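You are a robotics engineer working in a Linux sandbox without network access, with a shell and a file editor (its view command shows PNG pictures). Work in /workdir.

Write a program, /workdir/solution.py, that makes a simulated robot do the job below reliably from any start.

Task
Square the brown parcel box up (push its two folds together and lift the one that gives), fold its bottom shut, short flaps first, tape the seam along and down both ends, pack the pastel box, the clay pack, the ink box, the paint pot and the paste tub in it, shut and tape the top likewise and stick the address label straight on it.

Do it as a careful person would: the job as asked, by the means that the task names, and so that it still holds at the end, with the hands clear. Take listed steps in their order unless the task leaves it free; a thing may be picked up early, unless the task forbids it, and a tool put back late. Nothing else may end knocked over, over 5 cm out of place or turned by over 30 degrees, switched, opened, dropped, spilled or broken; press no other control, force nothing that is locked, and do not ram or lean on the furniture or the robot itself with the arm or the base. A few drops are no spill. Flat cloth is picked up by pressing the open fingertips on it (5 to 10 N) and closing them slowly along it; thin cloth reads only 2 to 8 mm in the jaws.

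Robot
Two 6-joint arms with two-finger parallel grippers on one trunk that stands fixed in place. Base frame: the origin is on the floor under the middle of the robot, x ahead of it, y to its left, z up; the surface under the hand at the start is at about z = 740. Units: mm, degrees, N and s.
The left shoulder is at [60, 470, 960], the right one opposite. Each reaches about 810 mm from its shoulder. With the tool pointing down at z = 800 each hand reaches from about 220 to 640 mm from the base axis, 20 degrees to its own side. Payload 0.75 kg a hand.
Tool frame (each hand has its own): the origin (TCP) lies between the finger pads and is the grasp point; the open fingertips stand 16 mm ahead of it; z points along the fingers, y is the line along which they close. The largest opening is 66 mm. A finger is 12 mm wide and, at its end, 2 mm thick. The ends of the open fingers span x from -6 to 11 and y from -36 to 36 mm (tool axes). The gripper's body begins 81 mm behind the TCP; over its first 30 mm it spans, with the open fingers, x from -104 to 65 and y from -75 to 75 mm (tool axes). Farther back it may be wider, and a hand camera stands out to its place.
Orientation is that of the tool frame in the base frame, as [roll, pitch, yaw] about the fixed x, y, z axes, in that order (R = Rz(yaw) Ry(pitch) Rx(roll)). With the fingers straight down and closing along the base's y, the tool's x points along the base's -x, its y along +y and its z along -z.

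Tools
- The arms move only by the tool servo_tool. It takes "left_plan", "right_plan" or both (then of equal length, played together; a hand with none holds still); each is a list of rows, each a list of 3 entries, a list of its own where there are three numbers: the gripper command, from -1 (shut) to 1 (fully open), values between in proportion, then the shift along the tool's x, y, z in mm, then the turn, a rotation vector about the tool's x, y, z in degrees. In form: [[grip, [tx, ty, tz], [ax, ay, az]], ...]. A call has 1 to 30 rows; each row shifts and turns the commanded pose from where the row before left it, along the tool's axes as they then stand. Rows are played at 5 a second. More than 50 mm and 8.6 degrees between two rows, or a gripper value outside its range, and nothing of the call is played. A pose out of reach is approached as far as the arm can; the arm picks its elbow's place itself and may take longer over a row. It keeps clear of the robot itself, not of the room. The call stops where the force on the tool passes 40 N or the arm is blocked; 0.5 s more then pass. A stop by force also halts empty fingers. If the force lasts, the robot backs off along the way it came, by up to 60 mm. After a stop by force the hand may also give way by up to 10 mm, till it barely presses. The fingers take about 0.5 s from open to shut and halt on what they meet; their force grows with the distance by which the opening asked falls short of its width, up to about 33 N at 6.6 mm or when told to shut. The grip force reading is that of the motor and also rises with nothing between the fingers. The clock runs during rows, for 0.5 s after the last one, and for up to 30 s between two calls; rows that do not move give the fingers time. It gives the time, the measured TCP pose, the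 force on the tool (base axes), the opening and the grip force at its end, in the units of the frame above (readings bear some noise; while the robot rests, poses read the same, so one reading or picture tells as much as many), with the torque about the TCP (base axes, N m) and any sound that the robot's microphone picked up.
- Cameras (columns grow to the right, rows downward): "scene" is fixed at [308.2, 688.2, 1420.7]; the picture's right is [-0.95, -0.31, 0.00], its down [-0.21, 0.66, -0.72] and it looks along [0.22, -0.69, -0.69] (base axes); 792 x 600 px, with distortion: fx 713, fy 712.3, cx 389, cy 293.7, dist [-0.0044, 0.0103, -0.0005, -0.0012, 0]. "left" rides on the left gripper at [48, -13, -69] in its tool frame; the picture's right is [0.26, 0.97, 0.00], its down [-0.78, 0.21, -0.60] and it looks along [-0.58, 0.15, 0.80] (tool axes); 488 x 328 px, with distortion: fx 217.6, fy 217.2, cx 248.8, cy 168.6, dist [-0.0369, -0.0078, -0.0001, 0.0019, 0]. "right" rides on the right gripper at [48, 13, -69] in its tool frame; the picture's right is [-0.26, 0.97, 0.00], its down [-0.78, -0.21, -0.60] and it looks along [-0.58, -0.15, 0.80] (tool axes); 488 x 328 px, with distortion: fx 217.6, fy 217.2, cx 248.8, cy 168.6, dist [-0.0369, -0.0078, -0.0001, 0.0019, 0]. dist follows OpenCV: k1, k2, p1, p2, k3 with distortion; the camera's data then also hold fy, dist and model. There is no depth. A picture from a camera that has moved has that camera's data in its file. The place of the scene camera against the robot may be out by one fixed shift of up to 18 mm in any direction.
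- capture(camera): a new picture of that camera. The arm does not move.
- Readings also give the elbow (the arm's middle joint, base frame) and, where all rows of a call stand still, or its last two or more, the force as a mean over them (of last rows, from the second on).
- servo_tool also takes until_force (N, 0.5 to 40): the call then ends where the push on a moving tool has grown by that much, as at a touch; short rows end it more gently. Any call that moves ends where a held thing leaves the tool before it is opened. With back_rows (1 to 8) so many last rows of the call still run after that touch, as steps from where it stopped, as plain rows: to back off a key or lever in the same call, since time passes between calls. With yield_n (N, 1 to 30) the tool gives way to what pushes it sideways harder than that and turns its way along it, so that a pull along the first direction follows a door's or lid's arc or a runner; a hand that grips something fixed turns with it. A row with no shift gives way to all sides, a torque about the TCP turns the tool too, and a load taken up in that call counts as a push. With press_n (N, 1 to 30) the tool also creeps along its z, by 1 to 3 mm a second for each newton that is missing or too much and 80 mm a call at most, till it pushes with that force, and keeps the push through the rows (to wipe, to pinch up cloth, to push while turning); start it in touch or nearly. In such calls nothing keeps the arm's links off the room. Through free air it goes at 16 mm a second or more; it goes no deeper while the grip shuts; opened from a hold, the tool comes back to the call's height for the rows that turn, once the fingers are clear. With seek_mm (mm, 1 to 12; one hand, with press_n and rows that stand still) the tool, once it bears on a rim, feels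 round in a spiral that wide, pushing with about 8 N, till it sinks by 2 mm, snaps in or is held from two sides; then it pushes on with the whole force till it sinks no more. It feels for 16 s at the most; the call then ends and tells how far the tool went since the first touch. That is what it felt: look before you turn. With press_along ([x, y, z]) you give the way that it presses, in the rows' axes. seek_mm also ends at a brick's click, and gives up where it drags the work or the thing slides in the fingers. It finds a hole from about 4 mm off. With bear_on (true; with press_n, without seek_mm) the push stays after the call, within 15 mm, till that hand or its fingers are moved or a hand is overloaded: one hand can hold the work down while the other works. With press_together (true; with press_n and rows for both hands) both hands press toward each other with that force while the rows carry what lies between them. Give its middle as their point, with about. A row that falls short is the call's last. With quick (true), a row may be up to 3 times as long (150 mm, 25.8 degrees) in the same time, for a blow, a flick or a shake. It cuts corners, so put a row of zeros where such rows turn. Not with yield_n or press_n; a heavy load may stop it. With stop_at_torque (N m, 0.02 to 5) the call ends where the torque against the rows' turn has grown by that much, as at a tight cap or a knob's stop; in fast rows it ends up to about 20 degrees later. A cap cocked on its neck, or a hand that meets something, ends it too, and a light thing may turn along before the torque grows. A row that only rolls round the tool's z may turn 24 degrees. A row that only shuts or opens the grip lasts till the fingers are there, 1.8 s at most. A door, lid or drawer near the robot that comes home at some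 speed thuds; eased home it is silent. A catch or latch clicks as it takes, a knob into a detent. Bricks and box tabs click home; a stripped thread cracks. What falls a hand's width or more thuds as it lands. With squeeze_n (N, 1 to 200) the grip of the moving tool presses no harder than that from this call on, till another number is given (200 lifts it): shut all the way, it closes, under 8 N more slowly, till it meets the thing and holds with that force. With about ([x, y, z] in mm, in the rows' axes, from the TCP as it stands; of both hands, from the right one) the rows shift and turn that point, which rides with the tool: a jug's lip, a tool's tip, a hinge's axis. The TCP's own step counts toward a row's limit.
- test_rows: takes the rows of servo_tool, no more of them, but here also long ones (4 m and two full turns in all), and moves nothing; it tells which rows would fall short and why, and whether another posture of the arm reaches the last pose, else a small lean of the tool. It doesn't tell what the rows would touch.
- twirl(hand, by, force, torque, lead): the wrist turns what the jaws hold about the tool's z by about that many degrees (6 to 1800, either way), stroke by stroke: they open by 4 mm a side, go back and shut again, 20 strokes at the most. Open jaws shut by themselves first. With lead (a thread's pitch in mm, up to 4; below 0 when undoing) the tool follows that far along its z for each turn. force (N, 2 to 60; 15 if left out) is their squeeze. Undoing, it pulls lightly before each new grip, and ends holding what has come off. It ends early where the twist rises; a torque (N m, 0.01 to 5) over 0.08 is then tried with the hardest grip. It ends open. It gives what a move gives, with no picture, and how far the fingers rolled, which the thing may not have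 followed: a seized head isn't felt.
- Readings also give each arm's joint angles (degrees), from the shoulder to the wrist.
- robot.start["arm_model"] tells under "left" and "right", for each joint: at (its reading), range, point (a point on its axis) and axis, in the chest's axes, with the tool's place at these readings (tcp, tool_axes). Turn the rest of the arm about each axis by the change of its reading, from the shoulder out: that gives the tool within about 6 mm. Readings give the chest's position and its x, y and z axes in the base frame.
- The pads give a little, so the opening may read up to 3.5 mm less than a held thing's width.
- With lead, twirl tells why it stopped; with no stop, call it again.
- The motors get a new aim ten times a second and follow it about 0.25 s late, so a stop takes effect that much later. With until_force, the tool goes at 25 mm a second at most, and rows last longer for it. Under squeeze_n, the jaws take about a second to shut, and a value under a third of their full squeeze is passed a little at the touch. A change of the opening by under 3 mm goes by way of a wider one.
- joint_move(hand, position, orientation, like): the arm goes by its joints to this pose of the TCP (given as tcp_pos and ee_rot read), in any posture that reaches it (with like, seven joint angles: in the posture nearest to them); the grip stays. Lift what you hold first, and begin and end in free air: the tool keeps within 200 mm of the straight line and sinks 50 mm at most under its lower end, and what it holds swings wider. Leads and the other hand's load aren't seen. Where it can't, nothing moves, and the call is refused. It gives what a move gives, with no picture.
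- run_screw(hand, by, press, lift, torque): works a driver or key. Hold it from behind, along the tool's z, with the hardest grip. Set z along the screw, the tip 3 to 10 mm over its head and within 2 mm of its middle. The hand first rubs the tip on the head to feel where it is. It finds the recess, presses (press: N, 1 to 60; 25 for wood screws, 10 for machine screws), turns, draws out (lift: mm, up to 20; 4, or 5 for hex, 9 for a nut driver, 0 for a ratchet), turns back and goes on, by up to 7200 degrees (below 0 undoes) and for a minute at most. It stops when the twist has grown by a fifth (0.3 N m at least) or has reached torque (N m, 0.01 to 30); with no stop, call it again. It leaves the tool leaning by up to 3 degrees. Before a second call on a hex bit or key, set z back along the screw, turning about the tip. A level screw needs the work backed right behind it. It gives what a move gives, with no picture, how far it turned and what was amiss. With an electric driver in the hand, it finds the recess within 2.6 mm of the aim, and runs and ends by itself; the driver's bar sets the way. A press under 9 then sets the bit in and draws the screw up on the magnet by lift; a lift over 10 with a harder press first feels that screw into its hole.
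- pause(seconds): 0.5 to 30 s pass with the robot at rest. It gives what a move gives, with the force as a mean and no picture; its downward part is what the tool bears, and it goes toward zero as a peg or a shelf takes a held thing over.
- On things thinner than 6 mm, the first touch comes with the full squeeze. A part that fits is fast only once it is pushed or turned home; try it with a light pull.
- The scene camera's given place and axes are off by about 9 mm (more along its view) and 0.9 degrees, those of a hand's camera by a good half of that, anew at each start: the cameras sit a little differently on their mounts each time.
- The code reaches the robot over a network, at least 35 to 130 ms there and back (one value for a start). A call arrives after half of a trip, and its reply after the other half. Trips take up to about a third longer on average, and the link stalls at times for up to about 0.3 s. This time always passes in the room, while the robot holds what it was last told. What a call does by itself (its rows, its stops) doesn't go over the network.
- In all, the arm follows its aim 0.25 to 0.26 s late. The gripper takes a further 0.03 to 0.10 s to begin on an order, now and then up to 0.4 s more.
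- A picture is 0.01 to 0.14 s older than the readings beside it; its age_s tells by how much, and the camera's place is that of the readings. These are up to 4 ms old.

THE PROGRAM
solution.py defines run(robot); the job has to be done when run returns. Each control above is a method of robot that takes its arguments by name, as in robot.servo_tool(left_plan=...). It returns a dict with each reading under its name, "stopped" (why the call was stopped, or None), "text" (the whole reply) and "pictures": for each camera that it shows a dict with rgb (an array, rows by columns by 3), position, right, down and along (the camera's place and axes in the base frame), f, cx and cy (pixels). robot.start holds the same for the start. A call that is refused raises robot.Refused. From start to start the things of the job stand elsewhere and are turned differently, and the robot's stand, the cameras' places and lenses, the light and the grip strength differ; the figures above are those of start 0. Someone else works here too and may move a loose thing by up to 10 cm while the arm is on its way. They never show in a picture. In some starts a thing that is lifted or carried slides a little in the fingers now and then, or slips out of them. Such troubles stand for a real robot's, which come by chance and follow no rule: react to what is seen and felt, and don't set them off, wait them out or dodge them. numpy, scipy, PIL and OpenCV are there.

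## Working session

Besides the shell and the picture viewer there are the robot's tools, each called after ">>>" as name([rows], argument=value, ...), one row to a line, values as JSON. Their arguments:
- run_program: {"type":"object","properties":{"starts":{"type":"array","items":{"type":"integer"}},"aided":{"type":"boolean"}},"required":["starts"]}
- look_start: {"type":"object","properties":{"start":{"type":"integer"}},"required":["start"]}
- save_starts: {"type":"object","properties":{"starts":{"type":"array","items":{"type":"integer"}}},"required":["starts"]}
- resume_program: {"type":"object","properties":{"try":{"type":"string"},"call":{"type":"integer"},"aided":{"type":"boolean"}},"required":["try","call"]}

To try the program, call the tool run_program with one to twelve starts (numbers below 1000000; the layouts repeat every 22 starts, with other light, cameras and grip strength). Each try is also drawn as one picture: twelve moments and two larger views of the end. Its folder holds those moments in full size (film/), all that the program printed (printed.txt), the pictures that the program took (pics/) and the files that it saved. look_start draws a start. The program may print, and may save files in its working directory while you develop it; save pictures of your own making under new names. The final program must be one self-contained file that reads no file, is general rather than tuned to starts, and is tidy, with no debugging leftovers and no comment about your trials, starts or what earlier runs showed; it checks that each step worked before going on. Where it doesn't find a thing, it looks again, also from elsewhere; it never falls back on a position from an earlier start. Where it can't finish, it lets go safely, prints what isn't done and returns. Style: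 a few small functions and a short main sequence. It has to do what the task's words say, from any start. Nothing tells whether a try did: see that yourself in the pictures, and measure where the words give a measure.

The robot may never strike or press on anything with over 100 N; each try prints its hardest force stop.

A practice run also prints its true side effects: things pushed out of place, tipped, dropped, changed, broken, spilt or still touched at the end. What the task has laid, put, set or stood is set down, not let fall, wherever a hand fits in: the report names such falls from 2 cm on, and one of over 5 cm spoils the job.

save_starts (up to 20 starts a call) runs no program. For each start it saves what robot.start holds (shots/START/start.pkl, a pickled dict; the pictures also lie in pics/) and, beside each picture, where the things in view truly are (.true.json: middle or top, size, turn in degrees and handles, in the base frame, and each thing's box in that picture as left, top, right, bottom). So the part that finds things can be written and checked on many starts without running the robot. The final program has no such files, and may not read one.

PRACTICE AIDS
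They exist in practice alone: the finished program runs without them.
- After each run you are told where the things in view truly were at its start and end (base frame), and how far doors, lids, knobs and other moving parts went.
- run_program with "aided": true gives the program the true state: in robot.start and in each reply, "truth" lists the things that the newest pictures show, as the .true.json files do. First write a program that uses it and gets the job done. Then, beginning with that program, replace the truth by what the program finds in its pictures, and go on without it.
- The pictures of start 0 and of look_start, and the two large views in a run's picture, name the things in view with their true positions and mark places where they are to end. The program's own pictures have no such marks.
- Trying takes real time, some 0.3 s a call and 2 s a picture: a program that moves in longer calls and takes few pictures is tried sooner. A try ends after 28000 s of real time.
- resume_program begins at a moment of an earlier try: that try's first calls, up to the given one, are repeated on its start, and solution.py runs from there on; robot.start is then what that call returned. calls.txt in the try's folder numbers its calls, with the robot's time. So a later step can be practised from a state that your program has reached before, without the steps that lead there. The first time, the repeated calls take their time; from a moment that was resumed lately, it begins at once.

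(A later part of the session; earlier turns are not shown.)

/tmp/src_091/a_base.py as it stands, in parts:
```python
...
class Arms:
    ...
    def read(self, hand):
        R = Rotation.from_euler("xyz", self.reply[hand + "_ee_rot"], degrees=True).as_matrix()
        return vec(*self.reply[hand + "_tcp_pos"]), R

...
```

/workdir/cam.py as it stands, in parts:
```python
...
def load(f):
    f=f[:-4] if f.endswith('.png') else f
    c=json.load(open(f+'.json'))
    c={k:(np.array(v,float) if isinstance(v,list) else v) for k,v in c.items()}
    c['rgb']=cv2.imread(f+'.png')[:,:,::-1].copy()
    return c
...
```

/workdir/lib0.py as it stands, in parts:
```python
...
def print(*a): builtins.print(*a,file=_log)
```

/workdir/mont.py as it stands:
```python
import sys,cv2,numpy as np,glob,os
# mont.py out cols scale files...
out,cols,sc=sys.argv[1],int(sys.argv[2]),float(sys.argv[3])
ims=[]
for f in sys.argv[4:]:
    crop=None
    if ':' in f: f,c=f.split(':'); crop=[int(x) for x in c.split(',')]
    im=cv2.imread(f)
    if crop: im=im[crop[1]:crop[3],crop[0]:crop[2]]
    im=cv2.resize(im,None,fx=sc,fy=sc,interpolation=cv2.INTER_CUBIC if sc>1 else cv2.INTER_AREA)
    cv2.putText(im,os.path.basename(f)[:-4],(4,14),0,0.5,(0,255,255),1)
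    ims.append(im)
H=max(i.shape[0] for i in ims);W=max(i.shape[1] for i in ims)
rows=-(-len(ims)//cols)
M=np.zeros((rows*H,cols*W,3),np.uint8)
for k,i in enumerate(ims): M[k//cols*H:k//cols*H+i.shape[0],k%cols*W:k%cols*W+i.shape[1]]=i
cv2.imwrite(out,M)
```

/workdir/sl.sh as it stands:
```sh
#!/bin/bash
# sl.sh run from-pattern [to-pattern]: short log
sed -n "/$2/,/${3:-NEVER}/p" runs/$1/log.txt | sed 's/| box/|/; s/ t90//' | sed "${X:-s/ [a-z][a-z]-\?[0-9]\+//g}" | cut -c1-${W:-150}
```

```bash
cd /workdir; W=170 ./sl.sh 092_start64 '#459 return' | grep -v WARN | cut -c1-170 | awk '!/TEXT/ || !s++' | egrep -v 'take_gun|look:|GUN' | head -90; cat t6.py
```

```text
#459 return_gun:2 t845 F[-6 -3 -6] w22 RO[363 -147 75] ld[0 0 0] gun[247 -173 146] foot38 t33
#460 return_gun:3 t846 F[0 1 -2] w22 RO[370 -135 -26] ld[0 0 0] gun[255 -164 44] foot-62 t32
 TEXT [('left_joint angles' [10.8 -3.7 0.0 115.6 44.0 77.5 -134.2]) ('right_joint angles' [18.9 19.4 0.0 113.7 -8.3 33.0 -161.7])]
#461 return_gun:5 t849 r:[468 -349 811] e[0 0 0] F[-1 0 -2] w0 |[445 13 787] y-31
 PRINT Letting go to look again: stopped in row 11 (right hand): the held thing left the tool; the commanded pose is now the measured one.
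#462 return_gun:2 t851 r:[480 -355 998] e[0 -1 9] F[-2 0 -3] w0 |[445 13 787] y-31
#463 return_gun:3 t852 r:[493 -352 893] e[3 0 9] F[1 1 2] w0 |[445 13 787] y-31
#464 return_gun:5 t857 r:[485 -349 789] e[0 0 0] F[0 0 0] w0 |[445 13 787] y-31
#465 return_gun:2 t859 r:[480 -357 988] e[1 -4 0] F[0 0 -2] w0 |[445 13 787] y-31
#466 return_gun:3 t860 r:[490 -355 884] e[1 -3 0] F[0 0 2] w0 |[445 13 787] y-31
#467 return_gun:5 t864 r:[479 -349 789] e[0 0 0] F[0 1 2] w0 |[445 13 787] y-31
#468 return_gun:2 t866 r:[480 -353 987] e[0 0 -1] F[1 0 -2] w0 |[445 13 787] y-31
#469 return_gun:3 t867 r:[488 -354 883] e[-2 -1 -1] F[0 1 2] w0 |[445 13 787] y-31
#470 return_gun:5 t871 r:[470 -351 786] e[0 0 0] F[2 0 4] w0 |[445 13 787] y-31
#471 return_gun:2 t873 r:[481 -352 986] e[1 1 -3] F[0 -1 -3] w0 |[445 13 787] y-31
#472 return_gun:3 t874 r:[489 -352 886] e[-1 1 3] F[2 1 2] w0 |[445 13 787] y-31
#473 return_gun:5 t878 r:[479 -347 784] e[0 0 0] F[0 0 3] w0 |[445 13 787] y-31
EXC Trouble('stopped in row 11 (right hand): the held thing left the tool; the commanded pose is now the measured one') ['tape_top:1378' 'tape_seam:1342' 'attempt:779' 'r
from t3 import *
k=0
for run in sys.argv[1:]:
  for f in sorted(glob.glob(f'runs/{run}/ov/*.pkl')):
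    if 'tape_shows' not in pickle.load(open(f,'rb'))['where']: continue
    d,a,v=load(f);box=d['box'];top=B.TOP if d['T']['box']['centre'][2]<800 else B.BOTTOM;s=B.SIDE[d['cam']];im=v.rgb[:,:,::-1].copy()
    for z in (8,16,24,32,40):
        P=[box(s*114,w,top-z) for w in(-52,-9,9,52)];c=v.colours(P);print(f[5:],z,I(np.nan_to_num(100*(c[:,1]-c[:,2]))),I(np.nan_to_num(100*(c[:,1]-c[0,1])))) if z in(16,32) else 0
        for p in v.pixels(v.local(np.array(P))): cv2.circle(im,tuple(I(p).tolist()),1,(0,255,0),-1)
    cv2.imwrite(f'v/e{k}.png',im);k+=1
```

```bash
cd /workdir; W=190 ./sl.sh 092_start61 '#271 take' | cut -c1-190 | awk '!/TEXT/ || !s++' | egrep -v 'take_gun|look:|GUN' | head -30; for n in 58 64 53 47 48 52 54 62; do echo $n $(egrep 'snap|== tape|== turn|PRINT' -A1 runs/092_start$n/log.txt | egrep -o '== tape_[a-z]*|#[0-9]+ (cut_off|up_the_far_end|down_the_near_end|on_the_flaps|along_the_seam|return_gun|take_gun|run_tape):[0-9]+|PRINT'); done
```

```text
 WARN run_tape:3 {'right reach': (-3 17)}
#273 run_tape:3 t541 F[-3 -1 -5] w22 RO[171 -60 66] ld[0 0 0] gun[223 -62 203] foot46 t87
 WARN run_tape:6 {'right reach': (-2 2)}
#274 run_tape:6 t542 F[-8 -4 -8] w22 RO[150 1 22] ld[0 0 0] gun[197 -1 161] foot5 t87
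 fit orange #275 left ok q0.56 n25 s9 x[45.4 3.3 0.6] err[-20.9 68.7 30.6] 0.1s
#276 run_tape:6 t544 F[36 15 3] w22 RO[149 -3 -25] ld[-3 -1 1] gun[202 8 114] foot-42 t87
 fit orange #277 left ok q0.34 n25 s3 x[43.6 10.8 -1.1] err[-22.7 76.2 28.9] 0.1s
#278 up_the_far_end:2 t545 F[19 7 -1] w22 RO[145 0 -59] ld[-6 1 20] gun[213 6 81] foot-80
 TEXT [('left_joint angles' [61.8 38.4 0.0 60.0 -13.5 60.1 41.0]) ('right_joint angles' [21.6 38.2 0.0 49.4 35.1 63.9 -35.9])]
#279 up_the_far_end:3 t546 F[-8 -4 -7] w22 RO[130 -7 -86] ld[-7 1 20] gun[201 7 52] foot-110 t88
 PRINT Letting go to look again: stopped in row 3 (right hand): the force on the tool passed its limit at 40 N (the readings are from after the stop); the commanded pose is now the measured 
#280 lay_gun_aside:4 t548 F[-4 -2 -4] w22 RO[156 -10 -125] ld[0 0 0] gun[212 6 20] foot-137 t88
#281 lay_gun_aside:4 t550 F[1 0 -2] w22 RO[188 -15 -89] ld[0 0 0] gun[237 -4 59] foot-95
 WARN lay_gun_aside:4 {'right reach': (-14 11)}
#282 lay_gun_aside:4 t554 F[-1 0 -3] w22 RO[228 -15 -3] ld[0 0 0] gun[265 -12 148] foot-11 t93
 WARN lay_gun_aside:4 {'right reach': (-54 3)}
#283 lay_gun_aside:4 t557 F[0 1 -2] w22 RO[277 6 -15] ld[0 0 0] gun[307 -7 136] foot-26 t97
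EXC Trouble('stopped in row 3 (right hand): the force on the tool passed its limit at 40 N (the readings are from after the stop); the commanded pose is now the measured one') ['tape_bottom:
58 PRINT == tape_bottom #265 cut_off:4 PRINT == tape_top #527 up_the_far_end:7 #529 up_the_far_end:7 #540 on_the_flaps:2 PRINT #603 up_the_far_end:7 #604 up_the_far_end:7 #616 on_the_flaps:2 PRINT #679 up_the_far_end:7 #705 cut_off:4
64 == tape_bottom #186 cut_off:4 == tape_top #429 up_the_far_end:7 #454 cut_off:4 #458 cut_off:9 PRINT #462 return_gun:2
53 == tape_bottom #187 cut_off:4 == tape_top #432 up_the_far_end:7 #433 up_the_far_end:7 #434 up_the_far_end:7 #460 cut_off:4 #462 cut_off:4 #464 cut_off:9
47 == tape_bottom #191 cut_off:4 PRINT PRINT == tape_top #488 up_the_far_end:7 #489 up_the_far_end:7 #514 down_the_near_end:8 #516 cut_off:4
48 == tape_bottom #190 cut_off:4 == tape_top #451 up_the_far_end:7 #452 up_the_far_end:7 #477 down_the_near_end:8 #480 cut_off:4
52 == tape_bottom #185 cut_off:4 == tape_top #425 up_the_far_end:7 #426 up_the_far_end:7 #451 down_the_near_end:8 #454 cut_off:4
54 == tape_bottom #192 cut_off:4 == tape_top #448 up_the_far_end:7 #449 up_the_far_end:7 #474 down_the_near_end:8 #477 cut_off:4
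62 == tape_bottom #191 cut_off:4 == tape_top #437 up_the_far_end:7 #438 up_the_far_end:7 #439 up_the_far_end:7 #465 cut_off:4 #467 cut_off:4 #469 cut_off:9
```

```bash
cd /workdir; for n in 44 46 49 54 56 58 59; do echo $n $(egrep 'snap|== tape|== turn' -A1 runs/091_start$n/log.txt | egrep -o '== tape_[a-z]*|#[0-9]+ (cut_off|up_the_far_end|down_the_near_end|on_the_flaps|along_the_seam|return_gun|take_gun|run_tape):[0-9]+') $(grep NOTE runs/091_start$n/log.txt | grep -o '\[\[.*'); done; ls runs/092_start53 runs/092_start53/film | head -40; tail -30 runs/092_start48/printed.txt | cut -c1-250; ls /workdir/runs/092_start48/*.json 2>/dev/null
```

```text
44 == tape_bottom #168 cut_off:4 == tape_top #527 up_the_far_end:7 #528 up_the_far_end:7 #529 up_the_far_end:7 #554 cut_off:4 [[60] [64]] [[88] [88]]
46 == tape_bottom #186 cut_off:4 == tape_top #437 up_the_far_end:7 #438 up_the_far_end:7 #463 cut_off:4 [[40] [60]] [[88] [88]]
49 == tape_bottom #188 cut_off:4 == tape_top #430 up_the_far_end:7 #431 up_the_far_end:7 #455 down_the_near_end:10 #457 cut_off:4 [[64] [56]] [[88] [88]]
54 == tape_bottom #190 cut_off:4 == tape_top #439 up_the_far_end:7 #440 up_the_far_end:7 [[60] [64]]
56 == tape_bottom #188 cut_off:4 == tape_top #460 up_the_far_end:7 #461 up_the_far_end:7 #462 up_the_far_end:7 #491 cut_off:4 #536 up_the_far_end:7 #537 up_the_far_end:7 #559 down_the_near_end:10 #562 cut_off:4 #563 cut_off:4 [[60] [64]] [[88] [88]]
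58 == tape_bottom #166 cut_off:4 == tape_top #413 up_the_far_end:7 #437 down_the_near_end:10 #486 up_the_far_end:7 #509 down_the_near_end:10 #560 up_the_far_end:7 #562 up_the_far_end:7 #586 cut_off:4 [[60] [64]] [[88] [88]]
59 == tape_bottom #186 cut_off:4 == tape_top #450 up_the_far_end:7 #473 down_the_near_end:10 #475 cut_off:4 [[60] [68]] [[88] [88]]
runs/092_start53:
calls.txt
film
film.png
fold_bottom.pkl
fold_top.pkl
log.txt
make_room.pkl
open_up.pkl
ov
pack.pkl
pics
printed.txt
solution.py
square_up.pkl
stand_on_end.pkl
survey.pkl
tape_bottom.pkl
tape_top.pkl
to_shutting.pkl
turn_over.pkl

runs/092_start53/film:
00_0s.png
01_47s.png
02_79s.png
03_120s.png
04_171s.png
05_214s.png
06_303s.png
07_383s.png
08_535s.png
09_742s.png
10_824s.png
11_888s.png
DONE 1670s
```

```bash
cd /workdir; python3 t6.py 092_start48 092_start62 092_start61 092_start52 >/dev/null; python3 mont.py v/a.png 4 1 v/e{0,1,2,3,4,5,6,7,8,9,12,13}.png; python3 - <<'E'
import pickle,glob
f=sorted(glob.glob('/workdir/runs/092_start48/ov/*.pkl'))[-1]
T=pickle.load(open(f,'rb'))['T']
for k,v in T.items():
    if 'tape' in k: print(k,v)
print(list(T))
E
```

```text
Traceback (most recent call last):
  File "<stdin>", line 3, in <module>
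ModuleNotFoundError: No module named 'build'
```

View /workdir/v/a.png

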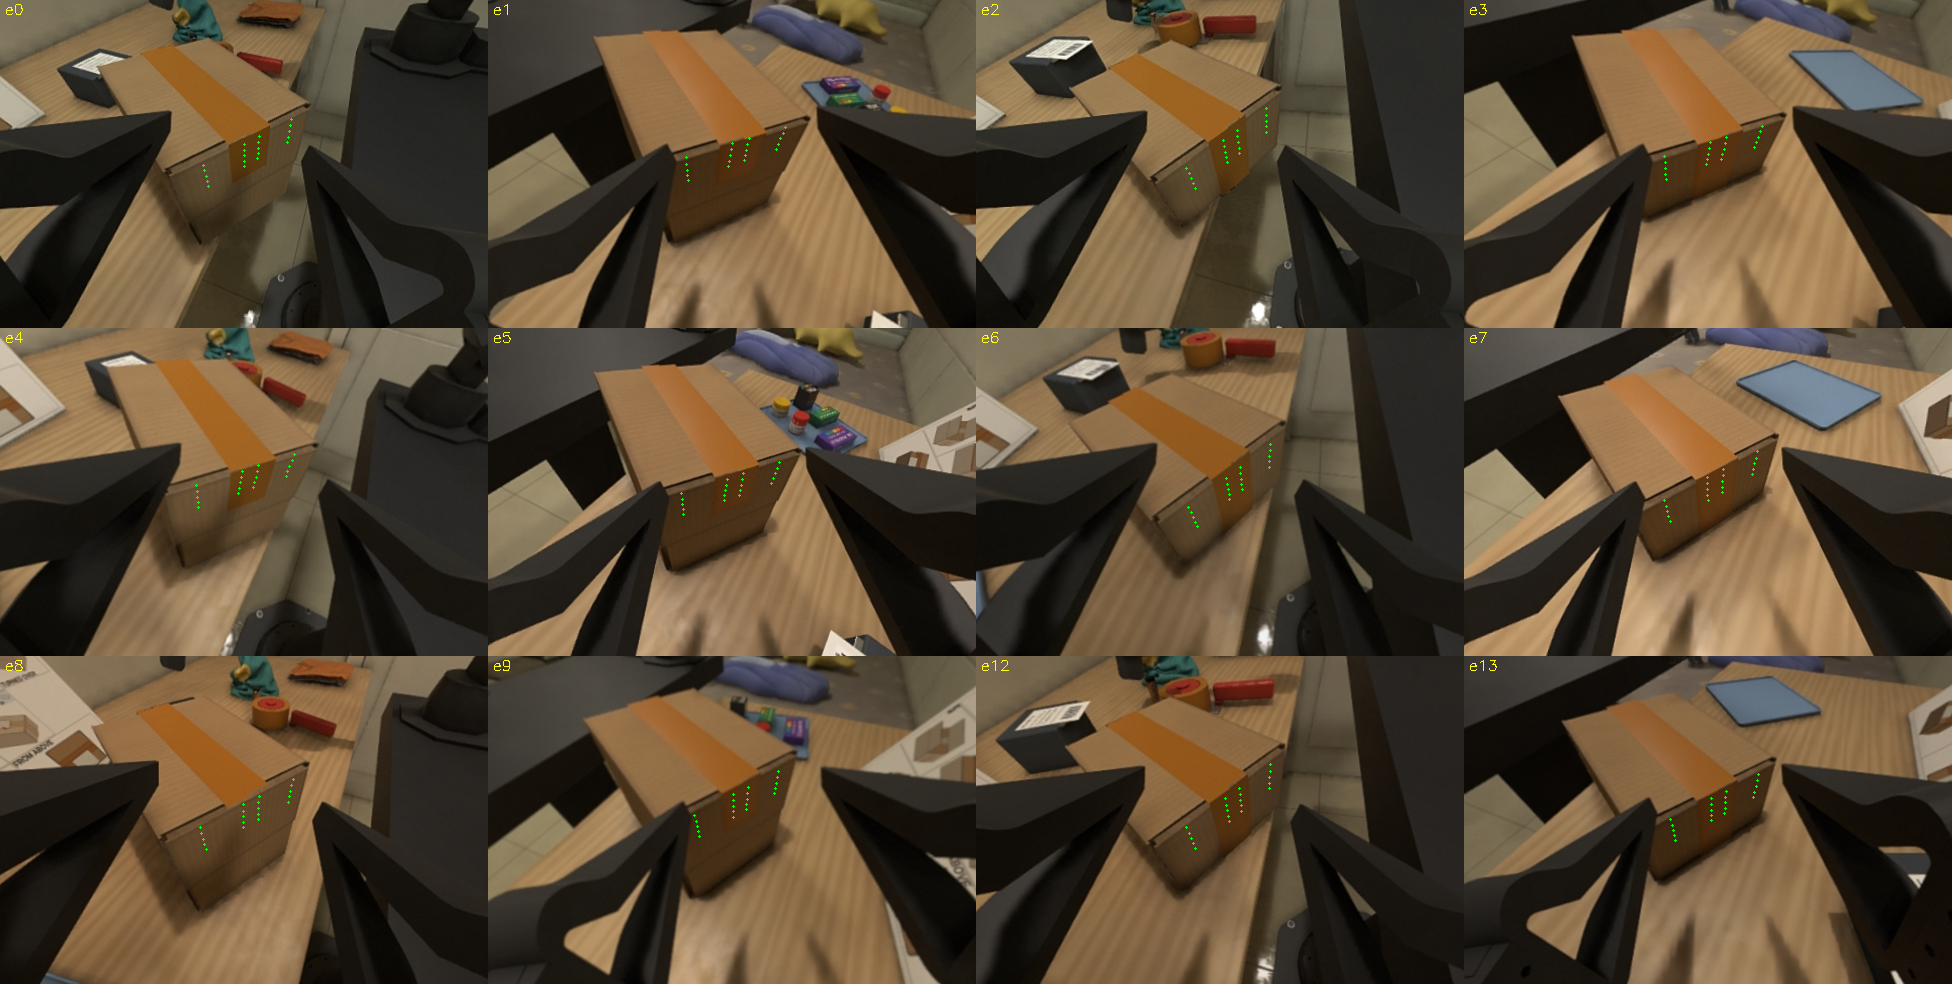

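```bash
cd /workdir; cat t3.py | head -20; python3 - <<'E' 2>&1 | cut -c1-400
from t3 import *
f=sorted(glob.glob('/workdir/runs/092_start48/ov/*.pkl'))[-1]
T=pickle.load(open(f,'rb'))['T']
for k,v in T.items():
    if 'tape' in k or k=='box': print(k,v)
print(list(T))
E
W=150 ./sl.sh 092_start58 '#524 ' '#560 ' | grep -v WARN; sed -n '451,453p' runs/092_start48/calls.txt | cut -c1-300
```

```text
from dev import *
from multiprocessing import Pool
class Fake:
    def capture(s,camera): return {'pictures':{camera:s.d['pic']}}
def load(f):
    d=pickle.load(open(f,'rb'));d['pic']['rgb']=cv2.imdecode(d['pic']['rgb'],1)[:,:,::-1].copy();r=Fake();r.start=d['r'];r.d=d
    a=B.Worker(r);a.eyes.believe(d['state'][:36],d['cov'][:36,:36]);return d,a,a.eyes.snap(d['cam'])
def one(f):
    d,a,v=load(f);o=[];im=v.rgb.copy();st=a.eyes.state,a.eyes.cov
    for g in B.GOODS:
        t=truth_of(g.name.replace(' ','_'),d['T'])
        if t is None or t[1]<170 or not glob.glob(f[:-4]+'_'+g.name.split()[0]+'*.jpg'): continue
        a.eyes.believe(*st);a.eyes.last=None;v.fix=v.link@a.eyes.state[:36]
        x=B.spot_good(a,g,[v],vec(520,310,770));m=a.eyes.last
        if m is None: o.append(f'{g.name[:5]} none');continue
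        e=m.x[:3]-t;e[2]=(e[2]+g.symmetry/2)%g.symmetry-g.symmetry/2 if g.symmetry>15 else 0
        o.append(f'{g.name[:5]} q{m.quality:.2f} n{m.seen} {I(e)}');over(v,g.model,m.x,(0,255,0) if x is not None else(255,0,255),im)
    n=f.split('/');n=n[1][1:].replace('_start','s')+'_'+n[3][:3];cv2.imwrite(f'v/g{n}.jpg',im[:,:,::-1]);return n+' '+d['where'][:4]+' '+re.sub(r'\[ +','[',re.sub(' +',' ',' | '.join(o)))
if __name__=='__main__':
    F=sorted({f[:f.index('/ov/')+7]+'.pkl' for k in('ink','pastel','clay','paint','paste') for f in glob.glob(f'runs/{sys.argv[1]}*/ov/*_{k}*.jpg')})
box {'name': 'brown parcel box', 'centre': [409.0, 113.0, 787.0], 'size': [220.0, 91.0, 4.0], 'yaw': -4.0, 'tilt': 90, 'foot_top_z': [742.0, 833.0]}
red tape gun {'name': 'red tape gun', 'centre': [511.0, -420.0, 769.0], 'size': [307.0, 125.0, 58.0], 'yaw': -3.0, 'tilt': 0, 'foot_top_z': [740.0, 798.0], 'handles': [[417.0, -432.0, 769.0]]}
['box', 'pastel box', 'box inside', 'clay pack', 'ink box', 'paint pot', 'paste tub', 'address label', 'box front bottom flap', 'box left bottom flap', 'box back bottom flap', 'box left wall', 'box back wall', 'box left top flap', 'box front top flap', 'box back top flap', 'red tape gun', 'goods tray', 'label feeder', 'teal t-shirt', 'box right bottom flap', 'box right wall', 'box right top flap',
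#524 up_the_far_end:3 t960 F[10 3 -5] w22 RO[131 -3 -50] ld[1 -2 1] gun[196 -7 81] foot-78
#525 up_the_far_end:4 t961 F[9 2 -5] w22 l:[382 -35 839] e[12 8 12] F[-6 13 24] w50 RO[130 -4 -48] ld[-1 0 3] gun[193 -9 84] foot-75
#526 up_the_far_end:7 t963 F[-2 -4 -4] w23 RO[116 4 -38] ld[0 -2 5] gun[189 -3 91] foot-66 t91
 #527 heard: rip snap rip
#527 up_the_far_end:7 t964 F[12 1 -4] w24 RO[108 0 -45] ld[0 -4 0] gun[185 -8 84] foot-72
 #528 heard: rip
#528 up_the_far_end:7 t966 F[12 1 -6] w24 RO[105 -1 -36] ld[0 -4 -1] gun[180 -8 94] foot-60 t89
 #529 heard: snap rip
#529 up_the_far_end:7 t967 F[9 -1 -7] w24 RO[102 -2 -24] ld[0 -4 1] gun[178 -8 107] foot-49 t88
#530 up_the_far_end:7 t968 F[6 -2 -8] w24 RO[102 -2 -13] ld[0 -3 2] gun[177 -9 118] foot-38 t88
 #531 heard: rip
#531 up_the_far_end:11 t970 F[7 -3 -8] w24 RO[107 0 -3] ld[0 -2 2] gun[182 -7 128] foot-28 t88
#532 up_the_far_end:12 t972 F[2 1 -6] w22 RO[99 -2 22] ld[0 -1 2] gun[165 -9 150] foot-9 t89
 #533 heard: rip
#533 up_the_far_end:14 t974 F[6 3 5] w22 l:[382 -36 839] e[12 7 12] F[-2 6 27] w49 RO[92 5 18] ld[0 2 0] gun[152 -7 148] foot-12 t88
#534 on_the_flaps:2 t975 F[6 3 6] w22 RO[88 -2 18] ld[0 4 0] gun[142 -8 151] foot-6 t86
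#535 on_the_flaps:2 t977 F[5 1 8] w22 RO[75 -2 18] ld[-3 5 0] gun[117 -10 155] foot-3 t86
#536 on_the_flaps:2 t979 F[5 1 8] w22 RO[49 -1 18] ld[-6 6 0] gun[88 -8 156] foot-3 t85
#537 along_the_seam:7 t984 l:[403 7 875] e[2 3 1] F[-5 4 0] w34 RO[46 0 19] ld[-9 7 0] gun[86 -8 156] foot-3 t85
#538 along_the_seam:8 t986 l:[404 7 846] e[4 5 8] F[1 1 26] w32 RO[46 0 19] ld[-9 7 0] gun[85 -8 156] foot-3 t85
#539 on_the_flaps:2 t988 F[4 3 9] w22 RO[11 1 19] ld[-9 7 0] gun[39 -8 159] foot-4 t85
 #540 heard: snap
#540 on_the_flaps:2 t990 F[2 2 6] w22 RO[-18 2 19] ld[-9 6 0] gun[9 -8 159] foot-4 t85
#541 on_the_flaps:2 t992 F[2 2 7] w22 RO[-49 0 20] ld[-9 5 0] gun[-23 -10 159] foot-4 t84
#542 on_the_flaps:2 t994 F[0 -2 5] w22 RO[-77 0 20] ld[-10 5 0] gun[-51 -10 159] foot-4 t85
#543 on_the_flaps:2 t995 F[0 -4 9] w22 RO[-93 3 20] ld[-10 5 0] gun[-67 -8 159] foot-5 t84
#544 along_the_seam:10 t998 F[-2 -3 -4] w22 RO[-133 0 8] ld[-12 3 0] gun[-115 -11 148] foot-18 t84
#545 down_the_near_end:3 t1005 F[1 -7 -4] w22 RO[-126 5 3] ld[0 0 0] gun[-211 -10 111] foot-26 t89
#546 down_the_near_end:3 t1006 F[0 -6 -4] w22 RO[-128 6 7] ld[0 0 0] gun[-221 -9 107] foot-22 t89
#547 down_the_near_end:5 t1008 F[1 -6 -3] w22 RO[-130 5 -2] ld[0 0 0] gun[-233 -9 86] foot-30
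#548 down_the_near_end:5 t1009 F[0 1 -3] w22 RO[-131 4 -3] ld[-2 -3 -2] gun[-234 -11 85] foot-31
#549 down_the_near_end:6 t1010 F[-3 9 -7] w22 l:[403 7 846] e[3 5 8] F[0 0 25] w32 RO[-126 -1 -10] ld[-3 -6 -4] gun[-230 -15 78] foot-39
#550 down_the_near_end:8 t1011 F[-3 3 -3] w23 RO[-115 1 -9] ld[0 -5 -2] gun[-221 -17 72] foot-54 t92
#551 down_the_near_end:8 t1012 F[-5 10 -8] w24 RO[-107 -1 -8] ld[0 -6 -4] gun[-217 -24 70] foot-63 t93
#552 down_the_near_end:8 t1014 F[-4 4 -2] w24 RO[-100 2 -19] ld[0 -5 -5] gun[-212 -26 59] foot-77 t94
#553 down_the_near_end:8 t1015 F[-5 2 0] w24 RO[-99 1 -30] ld[0 -6 -8] gun[-212 -28 47] foot-90 t94
#554 cut_off:4 t1017 F[-3 9 -7] w25 RO[-92 -1 -38] ld[0 -7 -10] gun[-190 -29 58] foot-90
#555 cut_off:4 t1019 F[-4 8 -7] w25 RO[-90 1 -35] ld[0 -6 -7] gun[-176 -28 72] foot-85 t87
#556 cut_off:4 t1020 F[-4 8 -6] w25 RO[-90 2 -30] ld[0 -7 -5] gun[-165 -29 85] foot-77 t85
#557 cut_off:4 t1022 F[-4 9 -4] w25 RO[-91 1 -30] ld[0 -8 -7] gun[-154 -29 93] foot-73 t82
#558 cut_off:4 t1023 F[-5 10 -3] w25 RO[-94 1 -32] ld[0 -8 -8] gun[-143 -29 97] foot-70 t80
#559 cut_off:4 t1024 F[-4 9 -2] w25 RO[-97 0 -33] ld[0 -9 -8] gun[-131 -30 101] foot-67 t78
#560 cut_off:8 t1027 F[1 -6 -5] w22 l:[404 6 846] e[4 4 8] F[-2 3 28] w33 RO[-165 3 -26] ld[0 0 0] gun[-185 -8 106] foot-61 t89
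451 824.2 s servo_tool
452 825.6 s servo_tool
453 827.0 s servo_tool
```

```bash
cd /workdir; cat > t14.py <<'E'
import sys,re
for d in sys.argv[1:]:
    L=open(f'{d}/log.txt').read()
    for m in re.finditer(r'run_tape:3 t.*?(return_gun|EXC)',L,re.S):
        top='top' if '== tape_top' in L[:m.start()] else 'bot';o=[];h='';k=0
        for l in m[0].split('\n'):
            if 'heard' in l: h+=''.join(w[0] for w in l.split()[2:])
            g=re.search(r'#\d+ (\w+):(\d+) .* w(\d+) RO\[(\S+) \S+ (\S+)\] ld\[(\S+) .* gun\[(\S+) \S+ (\S+)\] foot(\S+)',l)
            if not g: continue
            n=g[1][:2]+g[2]
            if n=='on2': k+=1
            if n=='up7' and 'up7' not in prev or n=='on2' and k==8: o.append(f'{h}|{g[4]},{g[5]}/{g[8]} ld{g[6]}|');h=''
            elif n in('al10','do3','do6','do8'): o.append(f'{h} {g[4][1:]},{g[5]}'+(f'/{g[7][1:]},{g[8]},{int(g[8])-int(g[9])}' if n in('al10','do6') else ''));h='';last=g
            elif n[:2]=='cu': o.append((f'/{last[8]},{int(last[8])-int(last[9])} ' if prev[:2]!='cu' else '')+(h or '.'));h=''
            prev=n
        n=re.search(r'NOTE.*?(\[\[.*)|run_tape:3',L[m.end():]);print(d[5:8],d[-2:],top,''.join(o),n and n[1])
E
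python3 t14.py runs/092_start* | sort -k3,3 -s; python3 - <<'E'
import cv2
a=cv2.imread('/workdir/v/e8.png')[60:220,150:330];b=cv2.imread('/workdir/v/e2.png')[70:230,150:330];c=cv2.imread('/workdir/v/e7.png')[70:230,150:330];d=cv2.imread('/workdir/v/e6.png')[70:230,150:330]
cv2.imwrite('/workdir/v/a.png',cv2.resize(cv2.hconcat([a,b,c,d]),None,fx=2.6,fy=2.6,interpolation=cv2.INTER_CUBIC))
E
```

```text
092 47 bot r|112,-37/91 ld0|rrrrrrrrrr|-99,15/156 ld-8| 132,10/114,152,163 133,5 133,13 136,-9/242,83,122r 135,-8r 134,-9 133,-25r 133,-39/50,123 ..s.. [[60] [64]]
092 48 bot r|101,-41/88 ld0|rrrrrrrrrr|-96,15/157 ld-9| 133,9/117,152,163 132,7 133,13 135,-12/243,80,118r 134,-10 133,-11 132,-22r 132,-37/50,118 ..s.. [[60] [64]]
092 52 bot r|109,-38/91 ld0|rrrrrrrrrr|-97,14/157 ld-5| 131,7/117,151,164 130,2 134,9 131,-12/243,81,118 129,-9r 127,-12 127,-24r 126,-40/48,120 ..s.. [[60] [64]]
092 53 bot r|113,-41/88 ld0|rrrrrrrrrrr|-96,17/158 ld-8|r 133,12/119,153,163 134,9 134,14r 138,-13/246,78,118r 137,-10 137,-11r 137,-24r 136,-34/53,116 ...s.. [[60] [68]]
092 54 bot r|114,-37/91 ld0|rrrrrrrrrr|-98,14/156 ld-6| 129,9/111,153,163 133,6 133,11r 136,-14/242,83,122 136,-11 136,-12r 135,-25r 135,-37/56,120 ...s.. [[60] [64]]
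092 58 bot r|111,-38/91 ld0|rrrrrrrrrr|-95,18/157 ld-9| 135,5/116,145,165 128,2 130,5 127,-10/232,79,116r 122,-8 116,-8 110,-22 106,-37/41,136 .s... [[36] [64]]
092 61 bot |128,-36/96 ld0|rrrrrrrrrrr|-96,11/157 ld-20| 130,-2/116,145,164 117,1 117,8 117,-17/236,73,116 98,-16 92,-17 90,-23 90,-40/40,134 s.... [[] [56]]
092 61 bot  None
092 62 bot r|117,-39/92 ld0|rrrrrrrrrr|-97,15/157 ld-9| 133,8/117,151,163 130,6 134,12 134,-13/243,78,116r 133,-10 133,-11r 133,-27r 133,-38/50,115 ...s.. [[68] [60]]
092 64 bot |107,-41/85 ld0|rrrrrrrrrrr|-100,19/156 ld-7| 130,13/114,152,164 135,8 135,17 137,-7/241,80,125r 136,-6 136,-9 136,-19 136,-33/49,122 ..s.. [[40] [60]]
092 47 top r|119,-40/92 ld0|srsrrrrrrrrrrr|-97,15/159 ld-11| 133,7/116,151,163 126,2 131,8 131,-13/232,78,121r 129,-11 127,-12r 123,-24sr 120,-37/46,130 .s... [[88] [88]]
092 48 top r|118,-39/95 ld0|srsrrrrrrrrrrr|-96,13/159 ld-10| 132,7/117,154,164 126,5 131,10 122,-15/236,78,114r 118,-14 115,-14r 114,-26sr 112,-39/47,125 ..s.. [[88] [88]]
092 52 top r|120,-38/93 ld0|srsrrrrrrrrrr|-95,16/159 ld-10| 134,6/120,150,164 127,3 131,6 129,-13/243,78,116r 126,-10 125,-10r 124,-25sr 123,-38/49,121 ..s.. [[88] [88]]
092 53 top rsr|122,-39/92 ld0|srsrrrrrrrrrrr|-95,19/159 ld-11| 134,14/120,155,163 129,11 135,17 128,-9/236,81,117r 127,-8 127,-8r 127,-22 127,-34/53,117 sr.srsr.s None
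092 54 top r|122,-40/91 ld0|srsrrrrrrrrrrrr|-98,15/158 ld-9| 132,9/117,155,164 129,7 134,11 131,-14/240,83,119r 129,-11 129,-11r 127,-24rsr 127,-39/54,122 r.s.. [[88] [88]]
092 58 top |116,-38/91 ld0|rsrrsrrrs|-93,20/159 ld-10| 133,8/115,148,166 126,3 128,7 126,-10/230,78,117 115,-9 107,-8 100,-19 99,-30/47,137 ........ None
092 58 top r|121,-39/91 ld0|srsrrsrrrrs|-93,20/159 ld-11| 133,7/115,147,166 124,4 127,7 125,-7/230,80,114 111,-8 100,-8 98,-17 97,-31/46,134 ........ None
092 58 top |117,-40/90 ld0|rrsrrrrrrrrrrr|-92,20/160 ld-13| 134,6/116,146,165 125,5 126,7 126,-9/231,78,115 113,-8 102,-7 98,-15 98,-31/46,135 s.... None
092 62 top rsr|118,-39/92 ld0|srsrrrrrrrrrrr|-98,18/159 ld-10| 133,13/115,155,164 129,12 131,16 135,-10/240,82,116r 134,-7 134,-8r 135,-23r 134,-35/54,114 srsr.sr.s [[88] [88]]
092 64 top r|118,-39/88 ld0|srrrrrrrrrr|-97,21/158 ld-5| 129,16/111,154,164 132,13 135,17 135,-7/237,82,120r 134,-6 134,-6 133,-20r 133,-30/54,118 sr...s None
```

View /workdir/v/a.png

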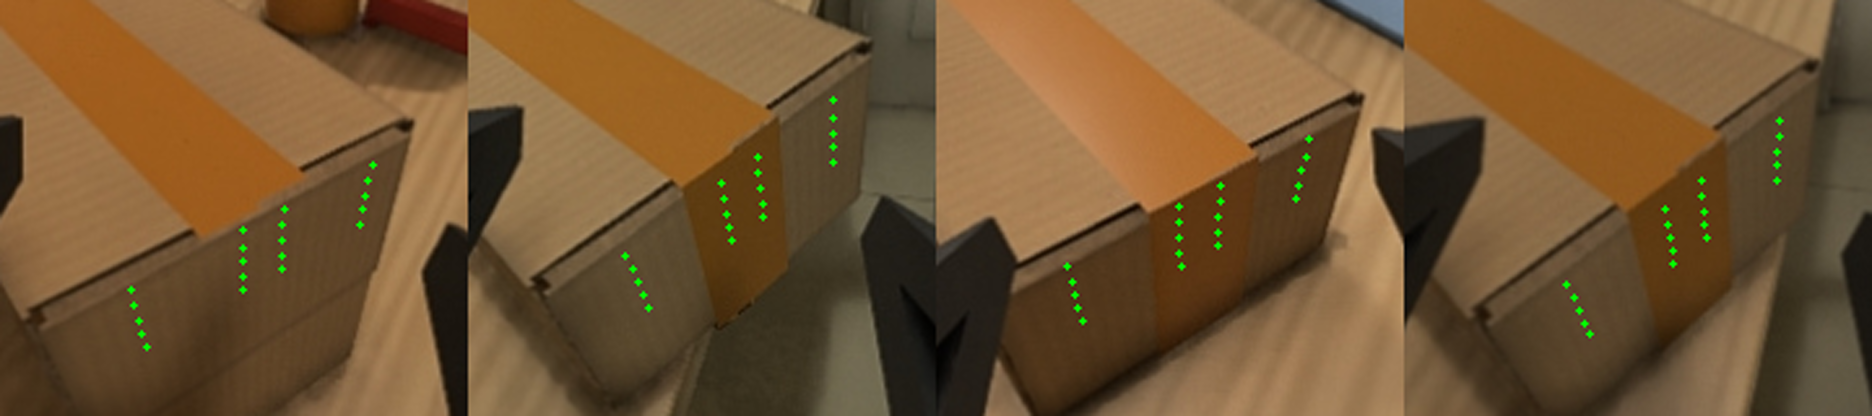

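```bash
cd /workdir; ls runs/092_start58/ov/*.jpg | awk -F/ '$4>"510"{printf "%s ",$4}'; python3 - <<'E'
from t3 import *
ims=[]
for f in sorted(glob.glob('runs/092_start58/ov/*.pkl'))+sorted(glob.glob('runs/092_start61/ov/*.pkl')):
    n=int(f[-7:-4])
    if n>(515 if '58' in f[:20] else 265):
        d=pickle.load(open(f,'rb'));im=cv2.imdecode(d['pic']['rgb'],1);cv2.putText(im,f[14:16]+' '+str(n),(5,20),0,.6,(0,255,255),2);ims.append(im)
print(len(ims));ims=ims[:24];ims+=[ims[0]*0]*(-len(ims)%4)
cv2.imwrite('v/a.png',cv2.vconcat([cv2.hconcat(ims[i:i+4]) for i in range(0,len(ims),4)]))
E
```

```text
511_GUN.jpg 520_orange.jpg 522_orange.jpg 576_PARCEL.jpg 577_PARCEL.jpg 583_GUN.jpg 588_GUN.jpg 596_orange.jpg 598_orange.jpg 652_PARCEL.jpg 653_PARCEL.jpg 659_GUN.jpg 663_GUN.jpg 671_orange.jpg 673_orange.jpg 718_PARCEL.jpg 719_PARCEL.jpg 19
```

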